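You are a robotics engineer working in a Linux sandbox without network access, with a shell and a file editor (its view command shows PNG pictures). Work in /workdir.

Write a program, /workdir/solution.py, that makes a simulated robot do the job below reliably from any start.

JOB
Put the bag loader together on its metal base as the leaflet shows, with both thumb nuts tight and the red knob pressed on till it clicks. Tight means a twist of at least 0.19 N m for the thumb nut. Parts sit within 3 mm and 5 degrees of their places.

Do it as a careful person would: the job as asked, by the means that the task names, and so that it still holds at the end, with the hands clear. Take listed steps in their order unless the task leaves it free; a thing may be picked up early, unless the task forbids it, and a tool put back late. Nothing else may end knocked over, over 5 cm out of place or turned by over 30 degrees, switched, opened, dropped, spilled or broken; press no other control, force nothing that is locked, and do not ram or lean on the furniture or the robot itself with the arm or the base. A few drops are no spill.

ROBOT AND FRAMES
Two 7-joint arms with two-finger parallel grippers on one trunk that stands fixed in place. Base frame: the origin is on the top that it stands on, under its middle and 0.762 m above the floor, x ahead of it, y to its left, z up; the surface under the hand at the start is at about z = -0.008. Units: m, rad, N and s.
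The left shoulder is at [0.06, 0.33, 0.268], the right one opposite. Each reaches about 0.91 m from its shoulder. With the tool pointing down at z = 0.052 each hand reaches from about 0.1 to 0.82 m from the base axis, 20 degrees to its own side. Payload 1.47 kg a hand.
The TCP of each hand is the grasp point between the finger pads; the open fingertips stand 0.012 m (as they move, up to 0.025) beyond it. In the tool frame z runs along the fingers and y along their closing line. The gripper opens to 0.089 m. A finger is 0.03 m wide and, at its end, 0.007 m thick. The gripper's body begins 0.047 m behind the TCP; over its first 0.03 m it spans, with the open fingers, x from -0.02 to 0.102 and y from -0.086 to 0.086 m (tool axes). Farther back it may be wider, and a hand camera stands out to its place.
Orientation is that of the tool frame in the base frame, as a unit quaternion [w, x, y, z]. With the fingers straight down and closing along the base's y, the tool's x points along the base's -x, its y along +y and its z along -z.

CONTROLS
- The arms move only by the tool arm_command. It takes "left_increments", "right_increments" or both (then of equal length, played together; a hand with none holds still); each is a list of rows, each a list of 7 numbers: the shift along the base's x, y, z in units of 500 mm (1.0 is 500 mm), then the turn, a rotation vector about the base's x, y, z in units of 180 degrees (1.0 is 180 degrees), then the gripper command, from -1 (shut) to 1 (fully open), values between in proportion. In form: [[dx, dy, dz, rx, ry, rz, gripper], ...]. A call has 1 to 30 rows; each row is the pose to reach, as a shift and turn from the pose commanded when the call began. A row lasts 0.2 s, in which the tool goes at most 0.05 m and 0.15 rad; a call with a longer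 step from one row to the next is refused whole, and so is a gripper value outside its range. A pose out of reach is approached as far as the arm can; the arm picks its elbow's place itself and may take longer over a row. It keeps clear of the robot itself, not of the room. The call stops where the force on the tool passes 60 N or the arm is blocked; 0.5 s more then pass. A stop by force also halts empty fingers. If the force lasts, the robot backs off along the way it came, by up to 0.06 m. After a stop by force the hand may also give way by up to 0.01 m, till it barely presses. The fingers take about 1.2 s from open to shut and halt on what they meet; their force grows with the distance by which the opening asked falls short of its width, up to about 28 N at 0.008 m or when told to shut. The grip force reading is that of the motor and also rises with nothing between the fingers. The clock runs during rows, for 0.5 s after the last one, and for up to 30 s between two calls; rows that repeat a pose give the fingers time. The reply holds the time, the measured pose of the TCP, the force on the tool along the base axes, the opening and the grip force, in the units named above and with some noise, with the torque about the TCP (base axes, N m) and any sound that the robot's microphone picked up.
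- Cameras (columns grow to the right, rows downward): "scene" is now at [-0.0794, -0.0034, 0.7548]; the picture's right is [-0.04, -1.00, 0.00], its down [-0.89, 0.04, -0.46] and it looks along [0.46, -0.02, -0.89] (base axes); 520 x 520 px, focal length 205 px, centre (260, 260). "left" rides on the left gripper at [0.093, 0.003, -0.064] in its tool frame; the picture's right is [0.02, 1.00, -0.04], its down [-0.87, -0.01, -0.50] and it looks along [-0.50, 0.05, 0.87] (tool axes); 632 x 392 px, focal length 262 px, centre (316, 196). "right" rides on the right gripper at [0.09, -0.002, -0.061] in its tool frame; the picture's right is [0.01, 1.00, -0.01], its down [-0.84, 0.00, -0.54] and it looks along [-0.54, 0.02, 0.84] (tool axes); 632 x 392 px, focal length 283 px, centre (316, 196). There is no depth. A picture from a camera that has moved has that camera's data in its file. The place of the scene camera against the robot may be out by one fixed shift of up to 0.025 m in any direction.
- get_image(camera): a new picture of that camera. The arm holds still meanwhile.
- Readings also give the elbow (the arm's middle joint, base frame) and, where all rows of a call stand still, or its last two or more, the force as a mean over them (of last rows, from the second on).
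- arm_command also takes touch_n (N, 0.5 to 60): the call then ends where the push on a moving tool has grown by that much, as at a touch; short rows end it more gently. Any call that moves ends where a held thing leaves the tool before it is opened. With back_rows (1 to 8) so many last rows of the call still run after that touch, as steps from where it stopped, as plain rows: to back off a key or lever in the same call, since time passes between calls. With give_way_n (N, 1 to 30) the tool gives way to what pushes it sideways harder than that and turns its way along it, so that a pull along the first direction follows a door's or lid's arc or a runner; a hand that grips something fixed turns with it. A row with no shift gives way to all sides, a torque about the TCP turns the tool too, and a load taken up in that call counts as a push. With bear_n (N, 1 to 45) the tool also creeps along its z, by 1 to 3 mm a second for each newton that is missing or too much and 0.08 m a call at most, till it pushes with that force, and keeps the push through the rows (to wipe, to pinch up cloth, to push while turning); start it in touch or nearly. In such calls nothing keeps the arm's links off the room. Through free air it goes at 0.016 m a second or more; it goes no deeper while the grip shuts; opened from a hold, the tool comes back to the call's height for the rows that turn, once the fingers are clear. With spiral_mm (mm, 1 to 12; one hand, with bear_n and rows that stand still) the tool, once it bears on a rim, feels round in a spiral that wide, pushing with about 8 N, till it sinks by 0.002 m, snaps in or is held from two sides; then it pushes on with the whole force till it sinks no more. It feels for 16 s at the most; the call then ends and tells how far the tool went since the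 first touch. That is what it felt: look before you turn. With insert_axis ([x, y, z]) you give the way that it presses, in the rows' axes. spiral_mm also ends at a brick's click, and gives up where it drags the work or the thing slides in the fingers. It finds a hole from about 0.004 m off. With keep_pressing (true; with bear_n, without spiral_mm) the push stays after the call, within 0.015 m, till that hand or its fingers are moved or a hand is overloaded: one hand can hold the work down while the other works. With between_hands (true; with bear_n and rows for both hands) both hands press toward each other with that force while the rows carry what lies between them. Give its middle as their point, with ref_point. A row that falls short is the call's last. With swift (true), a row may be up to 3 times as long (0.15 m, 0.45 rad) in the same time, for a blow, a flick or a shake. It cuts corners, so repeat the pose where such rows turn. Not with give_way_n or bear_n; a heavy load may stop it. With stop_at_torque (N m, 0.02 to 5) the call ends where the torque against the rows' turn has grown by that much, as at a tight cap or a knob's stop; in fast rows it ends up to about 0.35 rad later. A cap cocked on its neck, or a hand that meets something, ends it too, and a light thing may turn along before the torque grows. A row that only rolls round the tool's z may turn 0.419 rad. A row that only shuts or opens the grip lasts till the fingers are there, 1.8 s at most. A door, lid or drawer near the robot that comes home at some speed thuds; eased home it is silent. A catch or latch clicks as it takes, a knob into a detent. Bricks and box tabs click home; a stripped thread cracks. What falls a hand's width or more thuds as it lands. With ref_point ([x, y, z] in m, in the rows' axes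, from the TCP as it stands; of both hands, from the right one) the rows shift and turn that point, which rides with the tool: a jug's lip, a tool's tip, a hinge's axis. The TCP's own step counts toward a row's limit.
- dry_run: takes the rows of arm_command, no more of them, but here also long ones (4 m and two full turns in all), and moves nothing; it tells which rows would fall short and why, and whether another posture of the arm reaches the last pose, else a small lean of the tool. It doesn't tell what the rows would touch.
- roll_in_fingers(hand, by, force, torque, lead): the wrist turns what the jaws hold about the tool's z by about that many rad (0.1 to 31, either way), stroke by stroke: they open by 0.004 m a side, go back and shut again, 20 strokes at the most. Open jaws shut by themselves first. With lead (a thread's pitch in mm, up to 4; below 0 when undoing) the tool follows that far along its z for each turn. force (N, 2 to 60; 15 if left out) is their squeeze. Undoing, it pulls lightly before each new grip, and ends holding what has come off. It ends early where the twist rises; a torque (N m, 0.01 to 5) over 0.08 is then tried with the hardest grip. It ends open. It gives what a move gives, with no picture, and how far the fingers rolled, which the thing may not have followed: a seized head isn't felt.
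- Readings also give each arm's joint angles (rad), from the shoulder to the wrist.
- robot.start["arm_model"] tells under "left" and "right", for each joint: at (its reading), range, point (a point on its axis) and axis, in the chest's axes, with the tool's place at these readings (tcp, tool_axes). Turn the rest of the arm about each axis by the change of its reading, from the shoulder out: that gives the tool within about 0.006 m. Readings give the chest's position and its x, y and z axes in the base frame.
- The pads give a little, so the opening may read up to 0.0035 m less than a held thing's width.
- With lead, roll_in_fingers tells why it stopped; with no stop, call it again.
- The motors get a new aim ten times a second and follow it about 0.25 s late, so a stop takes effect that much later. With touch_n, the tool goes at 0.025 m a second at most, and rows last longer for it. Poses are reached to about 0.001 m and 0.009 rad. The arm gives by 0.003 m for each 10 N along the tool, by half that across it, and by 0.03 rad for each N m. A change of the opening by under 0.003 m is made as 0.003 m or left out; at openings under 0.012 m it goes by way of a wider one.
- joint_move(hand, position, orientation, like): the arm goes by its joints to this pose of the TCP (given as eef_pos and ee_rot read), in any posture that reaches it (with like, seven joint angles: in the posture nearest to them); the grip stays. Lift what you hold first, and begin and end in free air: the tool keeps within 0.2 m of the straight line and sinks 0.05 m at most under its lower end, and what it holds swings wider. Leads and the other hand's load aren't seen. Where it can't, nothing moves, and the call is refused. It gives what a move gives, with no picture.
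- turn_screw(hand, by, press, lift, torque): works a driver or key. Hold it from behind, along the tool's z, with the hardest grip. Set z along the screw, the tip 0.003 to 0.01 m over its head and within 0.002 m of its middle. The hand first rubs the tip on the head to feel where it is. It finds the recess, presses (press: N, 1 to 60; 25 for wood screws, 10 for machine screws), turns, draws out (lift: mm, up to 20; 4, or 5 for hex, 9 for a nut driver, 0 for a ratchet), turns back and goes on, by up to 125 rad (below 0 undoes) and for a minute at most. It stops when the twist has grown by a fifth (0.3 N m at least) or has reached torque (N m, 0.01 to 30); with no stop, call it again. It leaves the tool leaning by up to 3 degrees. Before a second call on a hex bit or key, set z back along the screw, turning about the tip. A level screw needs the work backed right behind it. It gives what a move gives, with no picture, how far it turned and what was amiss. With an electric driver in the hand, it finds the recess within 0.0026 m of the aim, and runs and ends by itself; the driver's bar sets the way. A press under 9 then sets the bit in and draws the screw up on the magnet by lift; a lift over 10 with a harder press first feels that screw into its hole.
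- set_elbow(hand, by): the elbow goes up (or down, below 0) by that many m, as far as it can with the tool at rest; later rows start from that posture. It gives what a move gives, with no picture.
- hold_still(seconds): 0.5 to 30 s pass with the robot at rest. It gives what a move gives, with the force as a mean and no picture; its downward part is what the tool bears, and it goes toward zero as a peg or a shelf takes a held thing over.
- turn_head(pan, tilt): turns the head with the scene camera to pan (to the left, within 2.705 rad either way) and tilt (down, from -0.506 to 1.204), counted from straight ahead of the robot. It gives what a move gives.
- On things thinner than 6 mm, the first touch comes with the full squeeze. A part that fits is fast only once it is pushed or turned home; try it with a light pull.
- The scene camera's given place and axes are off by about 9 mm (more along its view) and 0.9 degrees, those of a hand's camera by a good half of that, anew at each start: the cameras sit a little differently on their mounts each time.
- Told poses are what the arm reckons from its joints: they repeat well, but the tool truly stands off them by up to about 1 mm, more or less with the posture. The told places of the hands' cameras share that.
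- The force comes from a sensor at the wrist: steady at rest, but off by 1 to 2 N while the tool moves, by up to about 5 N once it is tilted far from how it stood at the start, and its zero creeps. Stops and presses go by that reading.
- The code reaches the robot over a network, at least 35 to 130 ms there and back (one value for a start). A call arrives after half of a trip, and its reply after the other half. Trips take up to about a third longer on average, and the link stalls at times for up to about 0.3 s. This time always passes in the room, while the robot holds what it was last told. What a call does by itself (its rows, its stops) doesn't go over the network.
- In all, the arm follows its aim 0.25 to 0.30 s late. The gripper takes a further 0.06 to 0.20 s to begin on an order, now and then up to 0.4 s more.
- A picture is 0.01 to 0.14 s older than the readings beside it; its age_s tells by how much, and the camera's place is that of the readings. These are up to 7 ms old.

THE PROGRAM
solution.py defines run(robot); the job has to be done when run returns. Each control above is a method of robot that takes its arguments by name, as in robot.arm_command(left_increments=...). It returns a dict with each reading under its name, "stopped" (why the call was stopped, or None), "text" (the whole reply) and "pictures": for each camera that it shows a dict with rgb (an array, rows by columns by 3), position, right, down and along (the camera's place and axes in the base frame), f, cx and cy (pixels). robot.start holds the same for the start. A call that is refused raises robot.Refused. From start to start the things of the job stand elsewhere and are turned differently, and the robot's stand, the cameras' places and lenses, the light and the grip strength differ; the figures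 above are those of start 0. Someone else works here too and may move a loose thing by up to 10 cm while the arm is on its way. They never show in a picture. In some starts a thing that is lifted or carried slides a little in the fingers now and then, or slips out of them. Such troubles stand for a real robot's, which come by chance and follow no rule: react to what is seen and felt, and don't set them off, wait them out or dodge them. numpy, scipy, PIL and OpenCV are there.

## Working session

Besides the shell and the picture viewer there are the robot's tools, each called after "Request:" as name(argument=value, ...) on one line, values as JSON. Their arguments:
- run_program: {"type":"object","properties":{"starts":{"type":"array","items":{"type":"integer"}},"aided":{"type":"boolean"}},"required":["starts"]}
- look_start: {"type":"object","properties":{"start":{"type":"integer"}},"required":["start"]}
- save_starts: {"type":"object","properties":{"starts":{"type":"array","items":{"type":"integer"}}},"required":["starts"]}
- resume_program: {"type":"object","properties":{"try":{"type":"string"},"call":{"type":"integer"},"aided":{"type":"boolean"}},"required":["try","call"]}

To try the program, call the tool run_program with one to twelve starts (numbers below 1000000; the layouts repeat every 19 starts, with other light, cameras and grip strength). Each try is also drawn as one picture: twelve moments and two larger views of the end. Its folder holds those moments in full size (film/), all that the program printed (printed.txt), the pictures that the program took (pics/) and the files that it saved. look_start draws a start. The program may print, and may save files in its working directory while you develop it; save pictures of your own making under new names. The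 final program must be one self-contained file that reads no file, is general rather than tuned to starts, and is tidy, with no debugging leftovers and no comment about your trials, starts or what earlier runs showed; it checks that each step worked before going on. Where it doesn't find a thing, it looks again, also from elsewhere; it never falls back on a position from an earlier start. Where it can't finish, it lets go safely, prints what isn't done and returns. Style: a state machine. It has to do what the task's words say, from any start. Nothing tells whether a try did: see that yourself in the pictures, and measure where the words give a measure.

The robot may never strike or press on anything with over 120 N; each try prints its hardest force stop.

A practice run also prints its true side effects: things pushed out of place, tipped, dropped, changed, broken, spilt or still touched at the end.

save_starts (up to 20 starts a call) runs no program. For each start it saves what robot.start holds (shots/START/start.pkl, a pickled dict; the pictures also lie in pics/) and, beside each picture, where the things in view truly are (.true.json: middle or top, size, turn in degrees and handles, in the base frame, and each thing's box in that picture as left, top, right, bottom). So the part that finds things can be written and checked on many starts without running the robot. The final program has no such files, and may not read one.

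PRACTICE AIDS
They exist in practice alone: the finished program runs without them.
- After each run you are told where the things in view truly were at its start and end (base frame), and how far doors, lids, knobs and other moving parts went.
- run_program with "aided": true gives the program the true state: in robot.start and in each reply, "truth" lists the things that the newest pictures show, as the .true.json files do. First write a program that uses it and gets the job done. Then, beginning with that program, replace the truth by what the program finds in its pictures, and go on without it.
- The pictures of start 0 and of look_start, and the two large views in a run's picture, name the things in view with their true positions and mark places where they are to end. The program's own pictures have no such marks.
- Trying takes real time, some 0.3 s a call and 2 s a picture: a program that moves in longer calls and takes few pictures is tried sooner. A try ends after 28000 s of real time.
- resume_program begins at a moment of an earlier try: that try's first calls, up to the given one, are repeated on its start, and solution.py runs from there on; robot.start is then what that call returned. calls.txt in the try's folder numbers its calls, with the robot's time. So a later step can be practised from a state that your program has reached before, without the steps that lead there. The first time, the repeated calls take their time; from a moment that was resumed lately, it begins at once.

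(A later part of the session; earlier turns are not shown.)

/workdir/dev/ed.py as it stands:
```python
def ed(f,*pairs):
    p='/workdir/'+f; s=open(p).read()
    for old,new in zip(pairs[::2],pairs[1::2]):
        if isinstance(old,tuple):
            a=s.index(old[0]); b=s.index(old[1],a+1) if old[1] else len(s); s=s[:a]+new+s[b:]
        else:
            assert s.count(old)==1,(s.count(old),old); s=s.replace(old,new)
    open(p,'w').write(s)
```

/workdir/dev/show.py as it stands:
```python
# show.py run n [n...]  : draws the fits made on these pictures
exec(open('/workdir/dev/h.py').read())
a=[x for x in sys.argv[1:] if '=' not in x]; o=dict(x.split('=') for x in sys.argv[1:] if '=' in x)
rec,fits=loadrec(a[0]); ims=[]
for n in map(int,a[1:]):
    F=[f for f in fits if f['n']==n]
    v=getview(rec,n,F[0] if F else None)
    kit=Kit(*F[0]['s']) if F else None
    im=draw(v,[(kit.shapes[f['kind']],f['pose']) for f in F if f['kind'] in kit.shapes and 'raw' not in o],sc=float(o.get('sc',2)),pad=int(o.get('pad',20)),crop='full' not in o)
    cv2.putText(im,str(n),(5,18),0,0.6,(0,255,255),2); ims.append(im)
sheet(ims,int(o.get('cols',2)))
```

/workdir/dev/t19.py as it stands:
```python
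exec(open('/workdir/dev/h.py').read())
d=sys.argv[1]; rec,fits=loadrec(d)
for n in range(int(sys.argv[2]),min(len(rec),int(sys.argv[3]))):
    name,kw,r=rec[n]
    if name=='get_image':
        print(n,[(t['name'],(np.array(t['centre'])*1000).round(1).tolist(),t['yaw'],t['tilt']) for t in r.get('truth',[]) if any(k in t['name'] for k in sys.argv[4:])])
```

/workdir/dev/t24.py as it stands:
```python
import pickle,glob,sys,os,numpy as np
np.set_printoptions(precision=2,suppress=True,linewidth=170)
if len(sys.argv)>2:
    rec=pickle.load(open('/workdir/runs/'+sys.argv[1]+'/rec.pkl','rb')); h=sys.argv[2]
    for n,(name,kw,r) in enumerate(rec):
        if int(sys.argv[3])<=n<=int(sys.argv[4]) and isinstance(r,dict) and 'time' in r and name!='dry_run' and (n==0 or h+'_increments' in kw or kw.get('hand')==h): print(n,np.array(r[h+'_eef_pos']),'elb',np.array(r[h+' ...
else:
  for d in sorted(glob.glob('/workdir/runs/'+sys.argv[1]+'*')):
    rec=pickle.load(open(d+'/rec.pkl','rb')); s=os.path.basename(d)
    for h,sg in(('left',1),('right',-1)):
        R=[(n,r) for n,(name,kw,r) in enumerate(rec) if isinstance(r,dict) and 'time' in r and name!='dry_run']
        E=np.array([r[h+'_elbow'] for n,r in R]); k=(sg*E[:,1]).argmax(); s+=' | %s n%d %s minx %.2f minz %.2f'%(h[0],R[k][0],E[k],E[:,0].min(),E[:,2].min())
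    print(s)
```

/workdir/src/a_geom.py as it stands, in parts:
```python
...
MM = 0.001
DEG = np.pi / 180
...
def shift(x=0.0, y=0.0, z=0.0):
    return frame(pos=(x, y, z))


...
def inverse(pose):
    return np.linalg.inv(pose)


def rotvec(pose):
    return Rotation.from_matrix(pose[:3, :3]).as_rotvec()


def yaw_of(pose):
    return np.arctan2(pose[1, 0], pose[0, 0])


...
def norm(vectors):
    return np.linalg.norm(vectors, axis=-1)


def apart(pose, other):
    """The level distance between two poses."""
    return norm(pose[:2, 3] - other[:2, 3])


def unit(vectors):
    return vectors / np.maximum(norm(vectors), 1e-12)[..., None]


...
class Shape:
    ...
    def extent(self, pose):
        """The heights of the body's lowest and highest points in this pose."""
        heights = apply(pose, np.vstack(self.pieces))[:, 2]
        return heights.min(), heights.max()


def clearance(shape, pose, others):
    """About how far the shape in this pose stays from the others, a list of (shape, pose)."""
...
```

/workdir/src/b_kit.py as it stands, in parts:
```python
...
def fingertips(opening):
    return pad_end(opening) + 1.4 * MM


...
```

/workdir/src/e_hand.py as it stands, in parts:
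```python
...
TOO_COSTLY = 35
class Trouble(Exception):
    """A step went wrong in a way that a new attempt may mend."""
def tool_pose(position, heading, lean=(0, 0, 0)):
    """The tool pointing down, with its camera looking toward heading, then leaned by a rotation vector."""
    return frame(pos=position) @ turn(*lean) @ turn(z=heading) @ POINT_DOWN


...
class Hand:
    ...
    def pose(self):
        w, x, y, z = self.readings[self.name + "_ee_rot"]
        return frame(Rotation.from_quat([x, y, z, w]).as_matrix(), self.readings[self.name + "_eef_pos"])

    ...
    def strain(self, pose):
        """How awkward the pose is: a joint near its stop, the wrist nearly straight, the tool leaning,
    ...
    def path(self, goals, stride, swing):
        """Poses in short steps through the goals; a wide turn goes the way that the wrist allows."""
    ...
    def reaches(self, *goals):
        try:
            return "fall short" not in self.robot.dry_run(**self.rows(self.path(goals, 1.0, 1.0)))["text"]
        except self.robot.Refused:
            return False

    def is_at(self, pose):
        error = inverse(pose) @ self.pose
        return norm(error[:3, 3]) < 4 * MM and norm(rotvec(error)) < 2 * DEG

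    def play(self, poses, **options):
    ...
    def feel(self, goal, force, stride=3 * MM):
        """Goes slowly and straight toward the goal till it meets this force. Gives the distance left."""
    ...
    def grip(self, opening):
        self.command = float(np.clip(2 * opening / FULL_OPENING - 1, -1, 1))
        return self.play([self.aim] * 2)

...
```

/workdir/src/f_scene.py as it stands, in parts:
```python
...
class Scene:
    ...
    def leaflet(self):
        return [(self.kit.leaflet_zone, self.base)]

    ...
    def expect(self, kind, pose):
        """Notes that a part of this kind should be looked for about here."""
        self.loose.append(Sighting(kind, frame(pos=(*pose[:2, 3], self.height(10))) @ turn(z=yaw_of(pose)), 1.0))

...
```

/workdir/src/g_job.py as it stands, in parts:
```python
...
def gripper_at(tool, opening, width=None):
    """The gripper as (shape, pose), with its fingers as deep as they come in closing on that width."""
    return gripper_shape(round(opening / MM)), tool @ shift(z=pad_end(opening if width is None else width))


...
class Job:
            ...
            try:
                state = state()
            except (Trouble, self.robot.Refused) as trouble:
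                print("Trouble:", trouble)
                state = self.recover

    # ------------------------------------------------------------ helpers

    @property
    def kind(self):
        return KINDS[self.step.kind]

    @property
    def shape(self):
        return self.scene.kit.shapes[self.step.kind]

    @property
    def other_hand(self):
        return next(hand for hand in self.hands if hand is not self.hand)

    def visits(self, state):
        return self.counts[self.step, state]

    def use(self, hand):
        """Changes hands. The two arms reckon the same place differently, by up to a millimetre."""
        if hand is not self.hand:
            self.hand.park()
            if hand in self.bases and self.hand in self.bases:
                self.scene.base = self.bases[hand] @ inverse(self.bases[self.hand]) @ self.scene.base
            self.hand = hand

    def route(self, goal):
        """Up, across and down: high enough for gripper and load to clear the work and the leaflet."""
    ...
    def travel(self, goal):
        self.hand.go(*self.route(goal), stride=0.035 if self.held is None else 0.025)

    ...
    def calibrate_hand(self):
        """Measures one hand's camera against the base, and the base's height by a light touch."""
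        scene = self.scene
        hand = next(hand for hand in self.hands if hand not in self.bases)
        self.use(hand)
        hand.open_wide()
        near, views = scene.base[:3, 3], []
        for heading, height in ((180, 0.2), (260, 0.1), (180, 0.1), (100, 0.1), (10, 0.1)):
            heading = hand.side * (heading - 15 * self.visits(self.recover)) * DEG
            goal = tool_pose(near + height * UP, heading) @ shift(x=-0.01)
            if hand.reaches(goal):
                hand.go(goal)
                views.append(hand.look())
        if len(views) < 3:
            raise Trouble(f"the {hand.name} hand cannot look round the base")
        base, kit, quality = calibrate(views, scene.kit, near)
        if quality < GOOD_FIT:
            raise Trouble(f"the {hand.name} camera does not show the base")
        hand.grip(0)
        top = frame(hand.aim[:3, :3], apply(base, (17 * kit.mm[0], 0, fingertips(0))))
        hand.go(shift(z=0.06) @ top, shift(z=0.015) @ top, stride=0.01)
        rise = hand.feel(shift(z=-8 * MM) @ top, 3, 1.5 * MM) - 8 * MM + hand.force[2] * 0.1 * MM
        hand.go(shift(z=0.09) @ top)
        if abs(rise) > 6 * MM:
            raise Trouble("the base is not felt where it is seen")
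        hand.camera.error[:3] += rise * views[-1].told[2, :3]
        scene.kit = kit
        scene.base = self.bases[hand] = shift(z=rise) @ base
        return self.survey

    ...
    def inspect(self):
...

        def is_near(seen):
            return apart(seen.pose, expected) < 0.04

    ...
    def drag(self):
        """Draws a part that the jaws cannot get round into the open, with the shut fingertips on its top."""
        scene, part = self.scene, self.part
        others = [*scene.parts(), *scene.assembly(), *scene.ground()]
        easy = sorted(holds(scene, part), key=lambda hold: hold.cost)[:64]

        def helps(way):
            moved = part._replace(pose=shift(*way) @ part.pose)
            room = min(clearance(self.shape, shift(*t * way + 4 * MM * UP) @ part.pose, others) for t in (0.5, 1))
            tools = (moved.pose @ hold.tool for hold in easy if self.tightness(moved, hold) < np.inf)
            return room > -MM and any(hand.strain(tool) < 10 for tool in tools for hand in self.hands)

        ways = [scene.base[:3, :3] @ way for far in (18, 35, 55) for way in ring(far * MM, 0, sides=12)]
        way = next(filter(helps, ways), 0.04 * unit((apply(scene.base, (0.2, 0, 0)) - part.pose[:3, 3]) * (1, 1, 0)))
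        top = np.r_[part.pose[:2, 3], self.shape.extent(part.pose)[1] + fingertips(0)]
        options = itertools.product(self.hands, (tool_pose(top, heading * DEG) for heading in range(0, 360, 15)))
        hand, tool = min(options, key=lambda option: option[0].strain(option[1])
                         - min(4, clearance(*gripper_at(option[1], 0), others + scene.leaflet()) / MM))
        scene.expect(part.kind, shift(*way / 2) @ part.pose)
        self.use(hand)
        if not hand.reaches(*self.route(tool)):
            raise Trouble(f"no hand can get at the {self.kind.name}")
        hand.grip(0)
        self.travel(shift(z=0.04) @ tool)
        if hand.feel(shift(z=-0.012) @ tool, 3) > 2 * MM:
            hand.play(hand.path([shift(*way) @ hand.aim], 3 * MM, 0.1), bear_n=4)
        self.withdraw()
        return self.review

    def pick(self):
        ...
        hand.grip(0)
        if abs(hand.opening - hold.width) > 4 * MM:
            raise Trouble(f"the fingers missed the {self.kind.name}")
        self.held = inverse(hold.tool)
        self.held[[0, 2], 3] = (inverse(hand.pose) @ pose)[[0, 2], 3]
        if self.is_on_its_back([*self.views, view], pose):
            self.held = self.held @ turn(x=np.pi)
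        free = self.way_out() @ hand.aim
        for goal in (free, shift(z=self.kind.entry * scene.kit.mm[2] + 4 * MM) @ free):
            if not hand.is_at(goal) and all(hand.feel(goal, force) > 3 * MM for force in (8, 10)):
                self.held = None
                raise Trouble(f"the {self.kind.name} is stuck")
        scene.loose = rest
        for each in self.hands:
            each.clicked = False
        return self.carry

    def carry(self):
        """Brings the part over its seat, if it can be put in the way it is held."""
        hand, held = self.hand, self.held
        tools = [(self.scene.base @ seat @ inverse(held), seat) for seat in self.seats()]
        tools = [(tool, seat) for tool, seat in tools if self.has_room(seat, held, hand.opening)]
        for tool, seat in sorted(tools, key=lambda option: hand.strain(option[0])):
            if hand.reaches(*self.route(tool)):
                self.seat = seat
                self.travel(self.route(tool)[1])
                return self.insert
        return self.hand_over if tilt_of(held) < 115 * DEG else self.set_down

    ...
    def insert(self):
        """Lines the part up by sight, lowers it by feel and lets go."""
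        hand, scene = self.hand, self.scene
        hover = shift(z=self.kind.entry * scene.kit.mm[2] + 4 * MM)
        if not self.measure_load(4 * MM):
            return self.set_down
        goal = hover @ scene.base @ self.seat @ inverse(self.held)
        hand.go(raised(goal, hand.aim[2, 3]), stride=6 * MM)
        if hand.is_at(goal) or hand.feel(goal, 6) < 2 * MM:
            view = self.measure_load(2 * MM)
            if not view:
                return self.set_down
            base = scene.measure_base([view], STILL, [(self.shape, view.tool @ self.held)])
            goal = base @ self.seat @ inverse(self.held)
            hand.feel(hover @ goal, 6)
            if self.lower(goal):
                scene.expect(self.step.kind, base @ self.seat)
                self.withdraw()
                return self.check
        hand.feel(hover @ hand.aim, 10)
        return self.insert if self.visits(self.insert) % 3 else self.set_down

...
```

Request:
run_program(starts=[6,0,21], aided=true)

```text
start 6: the program ran to its end; ended at 2115 s after 1350 calls; force stops 0; side effects: none; picture: runs/026_start6/film.png
truly, at the start (base frame, m): nose plate middle [0.305, -0.008, 0.018], turned -110.0 degrees; guide rail middle [0.108, 0.087, 0.013], turned 93.0 degrees; guide rail middle [0.228, 0.172, 0.013], turned 154.0 degrees; bridge bar middle [0.138, -0.093, 0.016], turned -97.0 degrees; pusher block middle [0.288, -0.155, 0.02], turned -170.0 degrees; thumb nut middle [0.246, 0.115, 0.012], turned 49.0 degrees; thumb nut middle [0.213, -0.188, 0.012], turned 136.0 degrees; pusher knob middle [0.18, -0.22, 0.017], turned 165.0 degrees; bag loader leaflet middle [0.455, -0.033, 0.112], turned -103.0 degrees; bag loader kitting board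 middle [0.217, 0.014, 0.007], turned -103.0 degrees; loader base middle [0.187, 0.003, 0.035], turned -103.0 degrees
truly, at the end (base frame, m): nose plate middle [0.312, 0.187, 0.007], turned -132.0 degrees; guide rail middle [0.262, 0.014, 0.048], turned 54.0 degrees; guide rail middle [0.206, 0.055, 0.048], turned 55.0 degrees; bridge bar middle [0.251, 0.057, 0.065], turned -126.0 degrees; pusher block middle [0.288, -0.154, 0.02], turned -170.0 degrees; thumb nut middle [0.278, 0.036, 0.075], turned 3.0 degrees; pusher knob middle [0.18, -0.22, 0.017], turned 165.0 degrees
Not done: nose plate, guide rail, guide rail, bridge bar, thumb nut, pusher block, red knob

start 0: the program ran to its end; ended at 2172 s after 1369 calls; force stops 0; side effects: none; picture: runs/026_start0/film.png
truly, at the start (base frame, m): nose plate middle [0.406, -0.047, 0.014], turned -111.0 degrees; guide rail middle [0.191, 0.118, 0.009], turned -85.0 degrees; guide rail middle [0.379, 0.197, 0.009], turned 1.0 degrees; bridge bar middle [0.26, -0.161, 0.012], turned 57.0 degrees; pusher block middle [0.365, -0.156, 0.016], turned 72.0 degrees; thumb nut middle [0.319, -0.31, 0.001], turned -113.0 degrees; thumb nut middle [0.407, -0.214, 0.008], turned -85.0 degrees; pusher knob middle [0.207, 0.03, 0.013], turned 85.0 degrees; bag loader leaflet middle [0.557, -0.071, 0.12], turned -89.0 degrees; loader base middle [0.278, -0.058, 0.033], turned -92.0 degrees; bag loader kitting board middle [0.306, -0.041, 0.002], turned -92.0 degrees
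truly, at the end (base frame, m): nose plate middle [0.277, 0.117, 0.002], turned 178.0 degrees; guide rail middle [0.315, -0.099, 0.037], turned -92.0 degrees; guide rail middle [0.242, -0.096, 0.037], turned -91.0 degrees; bridge bar middle [0.28, -0.066, 0.05], turned 88.0 degrees; pusher block middle [0.366, -0.194, 0.016], turned 73.0 degrees; thumb nut middle [0.317, -0.022, 0.008], turned 52.0 degrees; thumb nut middle [0.315, -0.067, 0.061], turned 9.0 degrees; pusher knob middle [0.207, -0.009, 0.013], turned 85.0 degrees; loader base middle [0.278, -0.098, 0.033], turned -92.0 degrees; bag loader kitting board middle [0.307, -0.08, 0.002], turned -92.0 degrees
Not done: nose plate, guide rail, guide rail, bridge bar, thumb nut, pusher block, red knob

start 21: the program ran to its end; ended at 1975 s after 1090 calls; force stops 0; side effects: none; picture: runs/026_start21/film.png
truly, at the start (base frame, m): nose plate middle [0.461, 0.078, 0.023], turned -116.0 degrees; guide rail middle [0.554, 0.29, 0.018], turned 156.0 degrees; guide rail middle [0.263, 0.224, 0.018], turned -135.0 degrees; bridge bar middle [0.234, 0.031, 0.021], turned -106.0 degrees; pusher block middle [0.366, -0.075, 0.026], turned -35.0 degrees; thumb nut middle [0.092, -0.023, 0.017], turned -150.0 degrees; thumb nut middle [0.224, -0.053, 0.017], turned -133.0 degrees; pusher knob middle [0.281, -0.07, 0.022], turned 2.0 degrees; bag loader leaflet middle [0.597, -0.033, 0.141], turned -122.0 degrees; loader base middle [0.334, 0.129, 0.044], turned -123.0 degrees; bag loader kitting board middle [0.371, 0.129, 0.01], turned -123.0 degrees
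truly, at the end (base frame, m): nose plate middle [0.347, 0.152, 0.042], turned -123.0 degrees; guide rail middle [0.3, 0.152, 0.05], turned 57.0 degrees; guide rail middle [0.367, 0.108, 0.05], turned -123.0 degrees; bridge bar middle [0.352, 0.16, 0.064], turned -123.0 degrees; pusher block middle [0.318, 0.105, 0.062], turned 57.0 degrees; thumb nut middle [0.319, 0.182, 0.076], turned -39.0 degrees; thumb nut middle [0.386, 0.138, 0.076], turned 148.0 degrees; pusher knob middle [0.318, 0.105, 0.082], turned 157.0 degrees; loader base middle [0.333, 0.13, 0.044], turned -123.0 degrees; bag loader kitting board middle [0.37, 0.131, 0.01], turned -123.0 degrees
The bag loader is put together.
```

```bash
cd /workdir && python3 dev/sum.py 026; python3 dev/t24.py 026
```

```text
026_start0 n1368 cpu255  0FCSCSipcnk 1ipcnk 2ipRipRViGViGVipcnk 3ipcHDipcHDipcnk 4ipRViGVipcnkWk 5ipRViGV 0ipcnDRViSipcnDVipcnnnDVipcnnnDRRipcnnnDVipcnnnDVipcnnnDVipcnnnDVipcnnnDVipcnnnDVipcnnnDVipcnnnDVipcnnnDViEND | 187:DROP; 216:TRICK put; 711:stopped (left hand): DROP; 877:DROP; 879:DROP; JUDGE 194![-192.   -9.  -28.] 1 1 1 1 72![ 0. 72.  1.] 118![ 67.  91. -32.]!a15 144![-112.  -74.  -52.]
026_start21 n1089 cpu340  0FCSCSipcnk 1ipcnk 2ipRVipcnk 3ipcHDiipcHDiipcnk 4ipRVipcnkWk 5ipRViipcHDRipcHDipcDipcnkWk 6ipRViSiiiiSiiipcDipcnk 7ipRViGViSipcnkPkQV 8END | 191:TRICK put; 591:stopped (left hand): DROP; JUDGE 1 1 1 1 1 1 1 1
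026_start6 n1349 cpu244  0FCSCSipcnk 1ipcnk 2ipRiipRVipcnk 3ipcHDipcHDipcnk 4ipRViGVipcnkWk 5ipRViGV 0ipcnnDViipcnnnDVipcnnDVipcnDViipcnnDVipcnDViipcnnDVipcnDVipcnnDVipcnDVipcnnDVipcnDVipcnnDViEND | 170:guide rail has moved; 217:TRICK put; JUDGE 151![-146.  -27.  -26.]!a6 9![ 1. -1.  9.]!a10 9![ 1. -0.  9.]!a10 15![ 4.  0. 15.]!a10 15![ 5. -1. 14.]!a10 71![ 5. 69. 14.]!a10 184![ 97. 154. -30.]!a44 243![214. 105. -48.]
026_start0 | l n229 [-0.09  0.38  0.52] minx -0.14 minz 0.49 | r n0 [ 0.11 -0.49  0.51] minx -0.14 minz 0.49
026_start21 | l n0 [0.02 0.5  0.51] minx -0.18 minz 0.45 | r n302 [-0.11 -0.38  0.51] minx -0.15 minz 0.47
026_start6 | l n638 [-0.08  0.4   0.52] minx -0.17 minz 0.46 | r n0 [ 0.11 -0.48  0.52] minx -0.16 minz 0.47
```

```bash
cd /workdir && for r in 0 6; do grep -B6 -A16 '== drag 5' runs/026_start$r/log.txt | cut -c1-190 | sed 's/  */ /g'; done; n=$(grep -B12 -m1 '== drag 5' runs/026_start0/log.txt | grep img | tail -1 | cut -d' ' -f1); python3 dev/show.py 026_start0 $n sc=1.5 full=1 cols=1
```

```text
659 t1236 joint_move r p [318.2 14.2 126.4] F [-0.7, 0.5, 0.0] w88.9 g0 q7 -0.1 
660 t1237 r n2 d[0. 0. 0.] p [318.3 14.1 126.4] F [-0.7, 0.7, 0.2] w88.9 g0 q7 -0.1 
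661 img right
 see nut q0.87 [316.6 16.1 7.9] yaw 7.9 tilt 0.0
 see knob q0.72 [207.6 30.3 12.4] yaw 0.2 tilt 0.0
== choose 5 cpu 147
== drag 5 cpu 162
662 t1255 r n3 d[ 0. 0. 43.7] p [318.1 13.7 170.2] F [-0.5, 0.4, 0.1] w88.9 g0 q7 -0.1 
663 t1256 joint_move r p [313.8 -95. 192.4] F [-0.3, 0.5, 0.2] w88.9 g0 q7 -0.1 
664 t1258 joint_move r p [ 309.1 -203.4 215.1] F [-0.4, 0.6, 0.5] w88.9 g0 q7 -0.4 
665 t1259 joint_move r p [ 304.3 -311.6 237.8] F [-0.4, 0.1, 0.2] w88.9 g0 q7 -0.6 
666 t1260 joint_move r p [ 299.9 -420.7 260. ] F [-0.3, 0.6, 0.3] w88.9 g0 q7 -0.9 
667 t1261 r n2 d[0. 0. 0.] p [ 300.3 -420. 259.9] F [-0.5, 0.8, 0.4] w88.9 g0 q7 -0.9 
668 dry l ok
669 t1263 l n2 d[0. 0. 0.] p [299.9 419.8 259.3] F [-0.7, -0.5, -0.5] w0.0 g21 q7 -0.9 
670 t1265 joint_move l p [304.4 318.7 226.2] F [-0.7, -0.4, -0.2] w0.0 g21 q7 -0.3 
671 t1266 joint_move l p [308. 217.7 193. ] F [-0.8, -0.4, -0.2] w0.0 g22 q7 0.1 
672 t1267 joint_move l p [312.6 117.2 159.5] F [-0.8, -0.1, -0.4] w0.0 g20 q7 0.6 
673 t1269 joint_move l p [316.7 16.9 125.7] F [-0.8, -0.7, -0.3] w0.0 g21 q7 0.9 
674 t1271 l n3 d[ 0. -0. -46.1] p [316.8 15.7 80. ] F [-0.9, -0.5, -0.3] w0.0 g21 q7 0.9 
675 t1274 l n19 d[ 0. 0. -52.] {'touch_n': 3} p [316.7 16. 51.4] F [-0.8, 0.4, 1.0] w0.0 g22 q7 0.9 stopped in row 12 (left hand): the force on the tool changed by as much as was aske
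676 t1276 l n6 d[18. -0.8 0. ] {'bear_n': 4} p [335. 15.6 47.5] F [-0.8, -0.5, -0.4] w0.0 g21 q7 0.9 
677 t1277 l n3 d[ 0. 0. 20.] p [334.8 15.1 68.2] F [-0.8, -0.3, -0.3] w0.0 g20 q7 0.9 
590 img left
591 t1030 joint_move l p [237.7 65.1 125. ] F [0.2, -0.5, -0.4] w88.7 g0 q7 0.2 
592 t1031 l n2 d[0. 0. 0.] p [237.7 65. 125. ] F [0.5, -0.4, -0.4] w88.7 g0 q7 0.2 
593 img left
 see nut q0.81 [237.2 63.9 12.8] yaw 13.4 tilt 10.3
== choose 5 cpu 110
== drag 5 cpu 124
594 dry l ok
595 t1052 l n2 d[0. 0. 0.] p [237.7 65. 124.9] F [0.5, -0.6, -0.3] w0.0 g22 q7 0.2 
596 t1054 joint_move l p [237.2 64.1 124.7] F [0.5, -0.4, -0.2] w0.0 g21 q7 -0.9 
597 t1055 l n3 d[ 0. 0. -38.8] p [236.8 63.5 86.5] F [0.2, -0.3, -0.4] w0.0 g21 q7 -0.9 
598 t1059 l n19 d[ 0. 0. -52.] {'touch_n': 3} p [237.5 63.7 46.1] F [0.5, 0.0, 0.5] w0.0 g21 q7 -0.9 stopped in row 16 (left hand): the force on the tool changed by as much as was aske
599 t1061 l n6 d[17.5 -4.2 0. ] {'bear_n': 4} p [254.5 59.3 43. ] F [0.3, -0.3, -0.1] w0.0 g22 q7 -0.9 
600 t1062 l n3 d[ 0. 0. 20.] p [254.4 59.5 63.5] F [0.4, -0.6, -0.4] w0.0 g21 q7 -0.9 
601 t1064 l n5 d[ 0. 0. 59.3] p [254.5 59.6 123.1] F [0.2, -0.6, -0.5] w0.0 g21 q7 -0.9 
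== review 5 cpu 124
602 t1066 l n2 d[0. 0. 0.] p [254.6 59.6 123. ] F [0.1, -0.5, -0.2] w88.3 g0 q7 -0.9 
603 dry l ok
604 t1069 joint_move l p [190.2 22.6 155.7] F [0.5, -0.5, -0.3] w88.7 g0 q7 0.3 
605 t1070 l n2 d[ 0. -0. 0.] p [190.3 22.9 155.4] F [0.4, -0.7, -0.3] w88.3 g0 q7 0.3 
606 img left
607 t1072 joint_move l p [190. 22.6 155.2] F [0.4, -0.7, -0.4] w88.3 g0 q7 -0.7 
608 t1073 l n2 d[0. 0. 0.] p [190.1 22.5 155.2] F [0.3, -0.7, -0.4] w88.3 g0 q7 -0.7 
```

View /workdir/view/a.jpg

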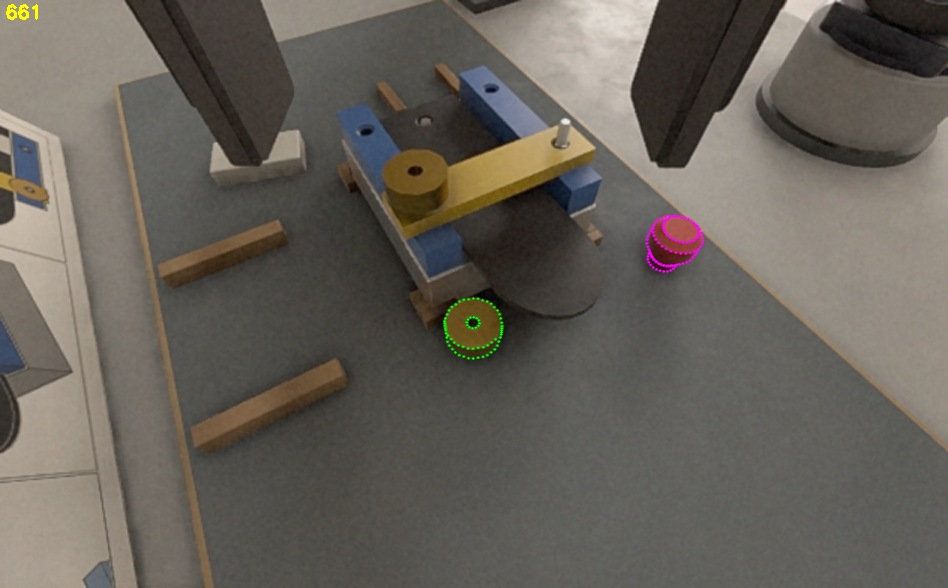

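```bash
cd /workdir && for r in 0 6; do grep -A75 '== drag 5' runs/026_start$r/log.txt | grep -E '^(==|>>|   fit|   see plate)|img' | cut -c1-150 | sed 's/  */ /g' | head -24; done; python3 dev/t19.py 026_start0 655 700 'nose plate' | tail -4;  grep -h 'fit plate' runs/02[45]*/log.txt | awk '{print $3}' | sort | uniq -c | head -12
```

```text
== drag 5 cpu 162
== review 5 cpu 162
683 img left
686 img left
 fit base q0.68 [277.1 -58.5 28.7] yaw -92.9 tilt 0.0 d [ 0.31 -0.2 -0. -0. -0. -0.43]
 fit plate q0.33 [279.3 -35.1 30.3] yaw -93.3 tilt 0.0 d [ 0.54 0.02 -0.22 0. -0. -0.32]
 fit rail q0.73 [313.7 -60. 37.3] yaw 86.9 tilt 0.0 d [-0.02 0.02 -0.03 0. -0.01 0.03]
 fit rail q0.68 [241.1 -56.1 37.2] yaw 87.1 tilt 0.0 d [ 0. -0.11 -0.04 0. 0.01 -0.17]
 fit bar q0.81 [279.3 -26.7 49.6] yaw 177.1 tilt 0.0 d [-0.05 0.09 -0.1 0. 0.01 -0.06]
== choose 0 cpu 162
== inspect 0 cpu 164
691 img left
694 img left
 see plate q0.75 [279.8 -30.3 32.9] yaw -95.0 tilt 4.6
>> sits 0 False [-5.2 1.2 2.3] tilt 4.6 yaw -2.1
== choose 0 cpu 170
== pick 0 cpu 171
700 img left
 fit plate q0.74 [279.7 -30.4 33. ] yaw -95.0 tilt 4.6 d [-0.09 -0.08 0.11 0. 0. -0.03]
 fit plate q0.81 [279.7 -30.3 32.9] yaw -95.0 tilt 4.6 d [-0.03 -0. 0. 0.01 0. 0.01]
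== carry 0 cpu 171
== insert 0 cpu 171
708 img left
 fit plate q0.14 [279. -34.6 87.4] yaw -93.0 tilt 0.6 d [-0.02 -0.02 -2.23 -0.3 0.02 -0.06]
== drag 5 cpu 124
== review 5 cpu 124
606 img left
609 img left
 fit base q0.60 [185.5 3.3 30.6] yaw -103.3 tilt 0.0 d [-0.06 -0.03 -0.01 -0. -0. 0.01]
 fit plate q0.35 [190.6 25.3 32.6] yaw -102.8 tilt 0.0 d [-0.31 -0.52 0.13 0. 0. -0.12]
 fit rail q0.69 [219.8 -4.4 38.8] yaw 76.6 tilt 0.0 d [-0.16 -0.03 0.16 -0. 0.01 0.2 ]
 fit rail q0.59 [152.2 11.6 38.5] yaw 76.9 tilt 0.0 d [ 0.18 0.33 -0.16 -0. 0. -0. ]
 fit bar q0.73 [192.7 33.3 49.9] yaw 166.7 tilt 0.0 d [ 0.09 0.14 -0.36 -0.01 -0. 0.02]
== choose 0 cpu 125
== inspect 0 cpu 126
614 img left
617 img left
 see plate q0.72 [193.7 32.4 33.2] yaw -105.0 tilt 4.9
>> sits 0 False [-7.7 1.2 0.8] tilt 4.9 yaw -1.7
== choose 0 cpu 132
== pick 0 cpu 132
623 img left
 fit plate q0.72 [194.1 32.5 33.6] yaw -105.1 tilt 4.9 d [ 0.44 0.05 0.42 0.02 -0.01 -0.07]
 fit plate q0.74 [193.9 32.3 33.4] yaw -105.0 tilt 4.9 d [ 0.27 -0.09 0.16 0.02 0. -0.03]
== carry 0 cpu 132
== insert 0 cpu 132
631 img left
 fit plate q0.19 [191.2 25.4 85.8] yaw -103.2 tilt 0.4 d [ 0. 0.01 -2.47 -0.17 0.04 -0.06]
683 [('nose plate', [281.0, -30.0, 33.0], -95.0, 4)]
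686 [('nose plate', [281.0, -30.0, 33.0], -95.0, 4)]
691 [('nose plate', [281.0, -30.0, 33.0], -95.0, 4)]
694 [('nose plate', [281.0, -30.0, 33.0], -95.0, 4)]
      1 q0.52
      2 q0.53
      4 q0.54
      2 q0.55
      1 q0.56
      3 q0.57
      5 q0.58
      1 q0.59
      5 q0.60
      3 q0.61
      6 q0.62
      5 q0.63
```

```bash
cd /workdir && cat > /tmp/e.py <<'E'
import sys; sys.path.insert(0,'/workdir/dev')
from ed import ed
ed('src/g_job.py',
('        way = next(filter(helps','        hand.grip(0)\n        self.travel(shift(z=0.04) @ tool)\n        if hand.feel(shift(z=-0.012)'),
'''        way = next(filter(helps, ways), 0.03 * unit((part.pose - scene.base)[:3, 3] * (1, 1, 0)))

        def cost(hand, tool):
            room = min(clearance(*gripper_at(shift(*t * way) @ tool, 0), others + scene.leaflet()) for t in (0, 1))
            return hand.strain(tool) + (room < 4 * MM) + TOO_COSTLY * (room < MM) + 100 * apart(tool, part.pose)

        top = np.r_[part.pose[:2, 3], self.shape.extent(part.pose)[1] + fingertips(0)]
        tools = [tool_pose(top, yaw_of(scene.base) + heading * DEG) @ shift(x=aside * MM)
                 for heading in range(0, 360, 30) for aside in (0, 13, -13)]
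        hand, tool = min(itertools.product(self.hands, tools), key=lambda option: cost(*option))
        if cost(hand, tool) > TOO_COSTLY:
            raise Trouble(f"no hand can get at the {self.kind.name}")
        scene.expect(part.kind, shift(*way / 2) @ part.pose)
        self.use(hand)
''',
'''        for tool, seat in sorted(tools, key=lambda option: hand.strain(option[0])):
            if hand.reaches(*self.route(tool)):
''','''        for tool, seat in tools:
            if is_near(self.hover @ tool, hand.aim, 15 * MM, 15 * DEG):
                self.seat = seat
                return self.insert
        for tool, seat in sorted(tools, key=lambda option: hand.strain(option[0])):
            if hand.reaches(*self.route(tool)):
''',
'''    @property
    def other_hand''','''    @property
    def hover(self):
        """The lift that takes the part clear of its seat."""
        return shift(z=self.kind.entry * self.scene.kit.mm[2] + 4 * MM)

    @property
    def other_hand''',
'shift(z=self.kind.entry * scene.kit.mm[2] + 4 * MM) @ free','self.hover @ free',
'''        hand, scene = self.hand, self.scene
        hover = shift(z=self.kind.entry * scene.kit.mm[2] + 4 * MM)
''','''        hand, scene, hover = self.hand, self.scene, self.hover
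''')
s=open('/workdir/src/g_job.py').read()
s=s.replace('def is_near(seen)','def is_close(seen)').replace('is_near(seen)','is_close(seen)')
open('/workdir/src/g_job.py','w').write(s)
ed('src/e_hand.py',
'''        error = inverse(pose) @ self.pose
        return norm(error[:3, 3]) < 4 * MM and norm(rotvec(error)) < 2 * DEG
''','''        return is_near(pose, self.pose, 4 * MM, 2 * DEG)
''')
ed('src/a_geom.py','def unit(vectors):','''def is_near(pose, other, distance, angle):
    error = inverse(pose) @ other
    return norm(error[:3, 3]) < distance and norm(rotvec(error)) < angle


def unit(vectors):''')
E
python3 /tmp/e.py; grep -E '^(== (ins|sur|drag|pick)|>> Tr)|see (pusher|knob)|img' runs/026_start21/log.txt | sed -n '/inspect 6/,$p' | tr '\n' ' ' | sed 's/== /\n/g; s/  */ /g; s/cpu [0-9]*//g' | cut -c1-260 | head -24; python3 dev/t19.py 026_start21 760 800 'pusher block' | tail -1
```

```text
inspect 6  727 img left 730 img left see pusher q0.71 [365.8 -73.9 14.3] yaw 55.2 tilt 0.0 see knob q0.66 [281. -69. 21.5] yaw 4.7 tilt 0.0 
pick 6  735 img left >> Trouble: TRICK put 753 img left 756 img left 
inspect 6  761 img left 764 img left see pusher q0.45 [393.1 91.8 14.4] yaw 61.7 tilt 0.0 
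survey 6  769 img left see pusher q0.42 [552.8 81.2 33.3] yaw 58.2 tilt 149.0 
inspect 6  775 img left 778 img left see pusher q0.51 [398.2 89.6 27.2] yaw 68.5 tilt 28.9 
inspect 6  793 img right 796 img right see pusher q0.41 [454.9 -42. 13.7] yaw 57.7 tilt 0.0 see knob q0.75 [282.2 -67.9 21.2] yaw 1.1 tilt 0.0 
inspect 6  802 img right 805 img right see pusher q0.52 [400.7 87.2 22.5] yaw -118.0 tilt 90.0; q0.42 [408.5 88. 45.7] yaw 63.1 tilt 15.9 
inspect 6  819 img left 822 img left see pusher q0.43 [393.1 91.6 14.3] yaw 61.8 tilt 0.0 
survey 6  834 img right see pusher q0.48 [ 420.7 -106.9 48.8] yaw 55.1 tilt 4.3; q0.46 [494.7 -10.6 33.1] yaw 57.3 tilt 149.0; q0.44 [ 43.9 -242.6 85.8] yaw 49.3 tilt 86.2; q0.42 [ 63.9 -264. 22.5] yaw -179.9 tilt 90.0; q0.41 [ -34.6 -346.2 12.8] yaw 22.2 tilt
inspect 6  840 img right 843 img right 
inspect 6  856 img left 859 img left see pusher q0.72 [392.6 92. 14. ] yaw 62.1 tilt 0.0 
inspect 6  865 img left 868 img left see pusher q0.73 [393. 91.7 14.2] yaw 61.8 tilt 0.0; q0.48 [458.3 -38.2 12. ] yaw 56.1 tilt 120.2 
pick 6  874 img left 
inspect 6  893 img left 896 img left see pusher q0.75 [450.5 235.6 14.4] yaw 117.1 tilt 0.0 
pick 6  901 img left 
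insert 6  910 img left 913 img left 923 img left 926 img left 
inspect 7  932 img left 935 img left see knob q0.68 [280.6 -69.2 22.2] yaw 3.9 tilt 1.6 
pick 7  941 img left >> Trouble: TRICK put 959 img left 962 img left 
inspect 7  967 img left 970 img left see knob q0.55 [348.5 129.6 57.6] yaw -6.5 tilt 4.2 
drag 7  983 img left 986 img left 
inspect 7  991 img left 994 img left see knob q0.50 [336.6 111.1 60.4] yaw 10.7 tilt 33.2 
survey 7  999 img left see knob q0.48 [335.5 117.2 71.2] yaw -9.9 tilt 13.9 
inspect 7  1008 img left 1011 img left see knob q0.60 [336.8 111.7 60.9] yaw -9.4 tilt 33.1 
796 [('pusher block', [393.0, 92.0, 26.0], -28.0, 0)]
```

```bash
cd /workdir && wc -l src/*.py && cat dev/build.py && cat dev/trick.py && cat dev/tail.py && cat dev/drop.py
```

```text
  171 src/a_geom.py
  114 src/b_kit.py
  195 src/c_fit.py
  146 src/d_find.py
  242 src/e_hand.py
  143 src/f_scene.py
  673 src/g_job.py
 1684 total
import sys,glob,re
core=''.join(open(f).read() for f in sorted(glob.glob('/workdir/src/*.py')))
def dev(replay=(),extra=''):
    job=core[core.index('class Job'):]
    names=[n for n in re.findall(r'\n\n    def (\w+)\(self\):',job) if n!='run' and re.search(r'self\.'+n+r'\b(?!\()',job)]
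    return core+'\n_STATES=%r\n_REPLAY=%r\n'%(names,tuple(replay))+extra+open('/workdir/dev/tail.py').read()
if __name__=='__main__':
    a=sys.argv[1:]; extra=''.join(open(x).read() for x in a if x.endswith('.py')); a=[x for x in a if not x.endswith('.py')]
    out=core if a==['final'] else dev(('/workdir/'+a[0],int(a[1])) if a else (),extra)
    compile(out,'solution.py','exec'); open('/workdir/solution.py','w').write(out)

def _hook(job):
    """Puts parts into awkward states on purpose, once each."""
    carry = Job.carry; seen = set()
    def f(s):
        k = STEPS.index(s.step)
        if k not in seen:
            seen.add(k)
            if k in TURNS:
                s.held = s.held @ turn(x=TURNS[k] * DEG); _log('>> TRICK turn', TURNS[k])
            if k in PUTS:
                x, y, z, yaw = PUTS[k]
                goal = min((s.scene.base @ s.scene.kit.at(x, y, z) @ tool_pose((0, 0, 0), (yaw + a) * DEG) @ shift(*-s.held[:3, 3]) for a in (0, 180)), key=s.hand.strain)
                s.travel(shift(z=0.03) @ goal); s.hand.feel(goal, 4); s.hand.grip(s.hand.opening + 0.006); s.hand.go(shift(z=0.04) @ s.hand.aim); s.hand.grip(0)
                raise Trouble('TRICK put')
        return carry(s)
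    f.__name__ = 'carry'; Job.carry = f
TURNS = {3: 180}
PUTS = {2: (0, 18, 34, 0), 4: (-7, -14, 33, 0), 5: (-80, 40, -2, 0), 6: (0, 70, -5, 0), 7: (-9, 15, 31, 0)}


# ======== development wrapper (not part of the final program)
import pickle as _pk, time as _tm, traceback as _tb, glob as _gl, re as _re, os as _os
np.set_printoptions(precision=2, suppress=True, linewidth=200)
_LOG = open('log.txt', 'w'); _N = [0]; _REC = []; _FITS = []
def _log(*a): print(*a, file=_LOG, flush=True)
import builtins as _bi
def print(*a, **k):
    if k.get('file'): return _bi.print(*a, **k)
    _log('>>', *a)
    if str(a[0]).startswith(('Not done', 'The bag', 'CRASH')): _bi.print(*a)
_STD = _re.compile(r'^(time|left_|right_|chest|head pan|(left|right) joints allow|taken|stops so far)')
def _loadrec(d):
    rec = _pk.load(open(d + '/rec.pkl', 'rb')); files = sorted(f for f in _gl.glob(d + '/pics/*.png') if '/000_' not in f)
    files.sort(key=lambda f: int(_os.path.basename(f).split('_')[0]))
    for name, kw, r in rec:
        if name == 'get_image' and isinstance(r, dict):
            r['pictures'][kw['camera']]['rgb'] = cv2.imread(files.pop(0))[..., ::-1]
    return rec
def _strip(r):
    r = dict(r); r['pictures'] = {c: {k: v for k, v in p.items() if k != 'rgb'} for c, p in (r.get('pictures') or {}).items()}; return r
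class _Proxy:
    def __init__(s, robot, replay=None, upto=0):
        s._r = robot; s.Refused = robot.Refused; s._q = []
        if replay:
            rec = _loadrec(replay); s.start = rec[0][2]; s._q = rec[1:upto + 1]
        else: s.start = robot.start
        _REC.append(('start', {}, _strip(s.start)))
    def __getattr__(s, name):
        def f(**kw):
            _N[0] += 1
            try:
                if s._q:
                    n, _, r = s._q.pop(0); assert n == name, ('replay differs', _N[0], n, name)
                    if not isinstance(r, dict): raise s.Refused(r)
                else: r = getattr(s._r, name)(**kw)
            except s.Refused as e:
                _REC.append((name, kw, str(e))); _log(_N[0], name, 'REFUSED', e); raise
            _REC.append((name, kw, _strip(r)))
            h = kw.get('hand') or ('left' if 'left_increments' in kw else 'right')
            extra = ' | '.join(l for l in r['text'].split('\n') if not _STD.match(l))
            opt = {k: (round(v, 2) if isinstance(v, float) else v) for k, v in kw.items() if not k.endswith('increments') and k not in ('hand', 'position', 'orientation', 'like')}
            if name == 'get_image': _log(_N[0], 'img', kw['camera'])
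            elif name == 'dry_run': _log(_N[0], 'dry', h[0], 'ok' if 'every row' in extra else extra[:200])
            else:
                rows = kw.get(h + '_increments'); d = ''
                if rows: d = 'n%d d%s' % (len(rows), (np.array(rows[-1][:3]) * 500).round(1))
                _log(_N[0], 't%.0f' % r['time'], '' if name == 'arm_command' else name, h[0], d, opt or '', 'p', (np.array(r[h + '_eef_pos']) * 1000).round(1), 'F', r[h + '_wrist_force'], 'w%.1f' % (r[h + '_gripper_width'] * 1000), 'g%.0f' % r[h + '_grasp_force'], 'q7 %.1f' % r[h + '_joint angles'][6], extra)
            return r
        return f
def _six(D): return np.r_[D[:3, 3] * 1000, rotvec(D) / DEG]
def _pp(P): return '%s yaw %.1f tilt %.1f' % ((P[:3, 3] * 1000).round(1), yaw_of(P) / DEG, tilt_of(P) / DEG)
_QUIET = [0]; _JOB = []; _ST = ['']; _EP = []
_v0 = View.__init__
def _v1(s, *a, **k): _v0(s, *a, **k); s.n = _N[0]
View.__init__ = _v1
def _kind(shape):
    return next((k for k, v in _JOB[0].scene.kit.shapes.items() if v is shape), '?') if _JOB else '?'
def _keep(v, kind, P, q): _FITS.append(dict(n=v.n, kind=kind, pose=P, q=q, cam=v.pose, tool=v.tool if v.camera else None, opening=v.opening, s=(_JOB[0].scene.kit.across, _JOB[0].scene.kit.height)))
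_fp = fit_pose
def fit_pose(views, shape, pose, *a, **k):
    P, q = _fp(views, shape, pose, *a, **k)
    if not _QUIET[0]:
        _log('   fit', _kind(shape), 'q%.2f' % q, _pp(P), 'd', np.r_[(P[:3, 3] - pose[:3, 3]) * 1000, rotvec(P @ inverse(pose)) / DEG]); _keep(views[-1], _kind(shape), P, q)
    return P, q
_cal = calibrate
def calibrate(views, *a):
    P, kit, q = _cal(views, *a); _log('   CAL', views[0].camera.error * 1000, _pp(P), '%.4f %.4f q%.2f' % (kit.across, kit.height, q)); return P, kit, q
_OWNER = next(c for c in list(globals().values()) if isinstance(c, type) and 'sightings' in vars(c))
_sg = _OWNER.sightings
def _sg1(s, view, kind, *a, **k):
    _QUIET[0] += 1
    try: out = _sg(s, view, kind, *a, **k)
    finally: _QUIET[0] -= 1
    if out: _log('   see', kind, '; '.join('q%.2f %s' % (x.support, _pp(x.pose)) for x in out))
    for x in out:
        for v in view: _keep(v, kind, x.pose, x.support)
    return out
_OWNER.sightings = _sg1
_up = Scene.update
def _up1(s, views, centre, radius, wanted):
    c = views[0].camera
    _EP.append(dict(state=_ST[0], ns=[v.n for v in views], opening=views[0].opening, mount=c.mount.copy(), error=c.error.copy(), s=(s.kit.across, s.kit.height), base=s.base.copy(), done={STEPS.index(k): v.copy() for k, v in s.done.items()}, centre=centre, radius=radius, wanted=wanted))
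    return _up(s, views, centre, radius, wanted)
Scene.update = _up1
_si = Scene.sits
def _si1(s, step, pose, *a):
    ok = _si(s, step, pose, *a); P = inverse(s.base) @ pose; e = (P - s.kit.seat(step))[:3, 3] * 1000
    if norm(e) < 15 and (abs(e[2]) > 1e-6 or not ok): _log('>> sits', STEPS.index(step), ok, e.round(1), 'tilt %.1f yaw %.1f' % (tilt_of(P) / DEG, (yaw_of(P) / DEG + 45) % 90 - 45))
    return ok
Scene.sits = _si1
_pl = Hand.play
def _pl1(s, poses, **o):
    r = _pl(s, poses, **o)
    if s.aim is poses[-1]: _REC[-1][2]['lag'] = (s.pose - s.aim)[:3, 3]
    return r
Hand.play = _pl1
def _wrap(name):
    f = getattr(Job, name)
    def g(s, *a):
        _ST[0] = name; _log('==', name, STEPS.index(s.step) if s.step else 8, 'cpu %.0f' % _tm.process_time()); return f(s, *a)
    g.__name__ = name; setattr(Job, name, g)
for _n in _STATES: _wrap(_n)
def _judge(robot, job):
    T = robot.get_image(camera='scene')['truth']; B = [t for t in T if t['name'] == 'loader base'] or [t for r in _REC if isinstance(r[2], dict) for t in r[2].get('truth', []) if t['name'] == 'loader base'][-1:]
    b = B[0]; kit = job.scene.kit; sz = b['size'][2] / 0.068; s = b['size'][0] / 0.12
    P = frame(pos=(*b['centre'][:2], b['foot_top_z'][0] + 0.03 * sz)) @ turn(z=b['yaw'] * DEG); out = []
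    for st in STEPS:
        name = {'knob': 'pusher knob'}.get(st.kind, KINDS[st.kind].name); want = np.array(st.seat) * (s, s, sz)
        C = [(apply(inverse(P), (*t['centre'][:2], t['foot_top_z'][0] + 0.006 * sz if st.kind == 'pusher' else t['centre'][2])) * 1000 - want, t) for t in T if t['name'] == name]
        if not C: out.append('?'); continue
        e, t = min(C, key=lambda c: norm(c[0])); dy = 0 if KINDS[st.kind].symmetry > 2 else abs((t['yaw'] - b['yaw'] + 45) % 90 - 45)
        out.append('%.0f' % norm(e) + ('!%s' % e.round(0) if norm(e) > 2.4 else '') + ('!a%.0f' % max(dy, t['tilt']) if max(dy, t['tilt']) > 2.5 else ''))
    _log('>> JUDGE', ' '.join(out))
def run(robot):
    job = Job(_Proxy(robot, *_REPLAY)); _JOB.append(job)
    if '_hook' in globals(): _hook(job)
    try:
        job.run()
        if 'truth' in robot.start: _judge(robot, job)
    except Exception:
        _log(_tb.format_exc()); print('CRASH', _tb.format_exc()[-300:])
    finally:
        _pk.dump(_REC, open('rec.pkl', 'wb')); _pk.dump(_FITS, open('fits.pkl', 'wb')); _pk.dump(_EP, open('eps.pkl', 'wb'))

def _hook(job):
    """Lets each part fall once (sometimes twice) at a random place on its way."""
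    rng = np.random.default_rng(int(1e4 * abs(sum(job.robot.start['left_eef_pos']))) + SEED)
    left = {}; play = Hand.play
    def f(s, poses, **o):
        if job.held is None or _ST[0] not in ('carry', 'insert') or 'spiral_mm' in o or STEPS.index(job.step) not in DROPS: return play(s, poses, **o)
        if job.step not in left:
            goal = job.scene.base @ job.seat @ inverse(job.held); top = job.route(goal)[1][2, 3]
            down = top - goal[2, 3] - job.kind.entry * MM; total = top - s.aim[2, 3] + apart(goal, s.aim) + down
            left[job.step] = max(0.005, total - rng.uniform(0.4 * down, down + NEAR))
        here = s.aim
        for k, p in enumerate(poses):
            d = norm((p - here)[:3, 3]); left[job.step] -= d
            if left[job.step] < 0:
                at = shift(*(p - here)[:3, 3] * left[job.step] / d) @ p; left[job.step] = 9e9
                play(s, poses[:k] + [at]); s.command = 2 * (s.opening + 0.025) / FULL_OPENING - 1; play(s, [at] * 2); s.command = -1.0
                _log('>> INJECT', job.step.kind, (apply(inverse(job.scene.base), (at @ job.held)[:3, 3]) * 1000).round())
                r = dict(play(s, [shift(z=0.01) @ at] * 6)); r['stopped'] = 'the held thing left the tool (injected)'; return r
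            here = p
        return play(s, poses, **o)
    Hand.play = f
SEED = 0; NEAR = 0.16; DROPS = range(1, 8)
```

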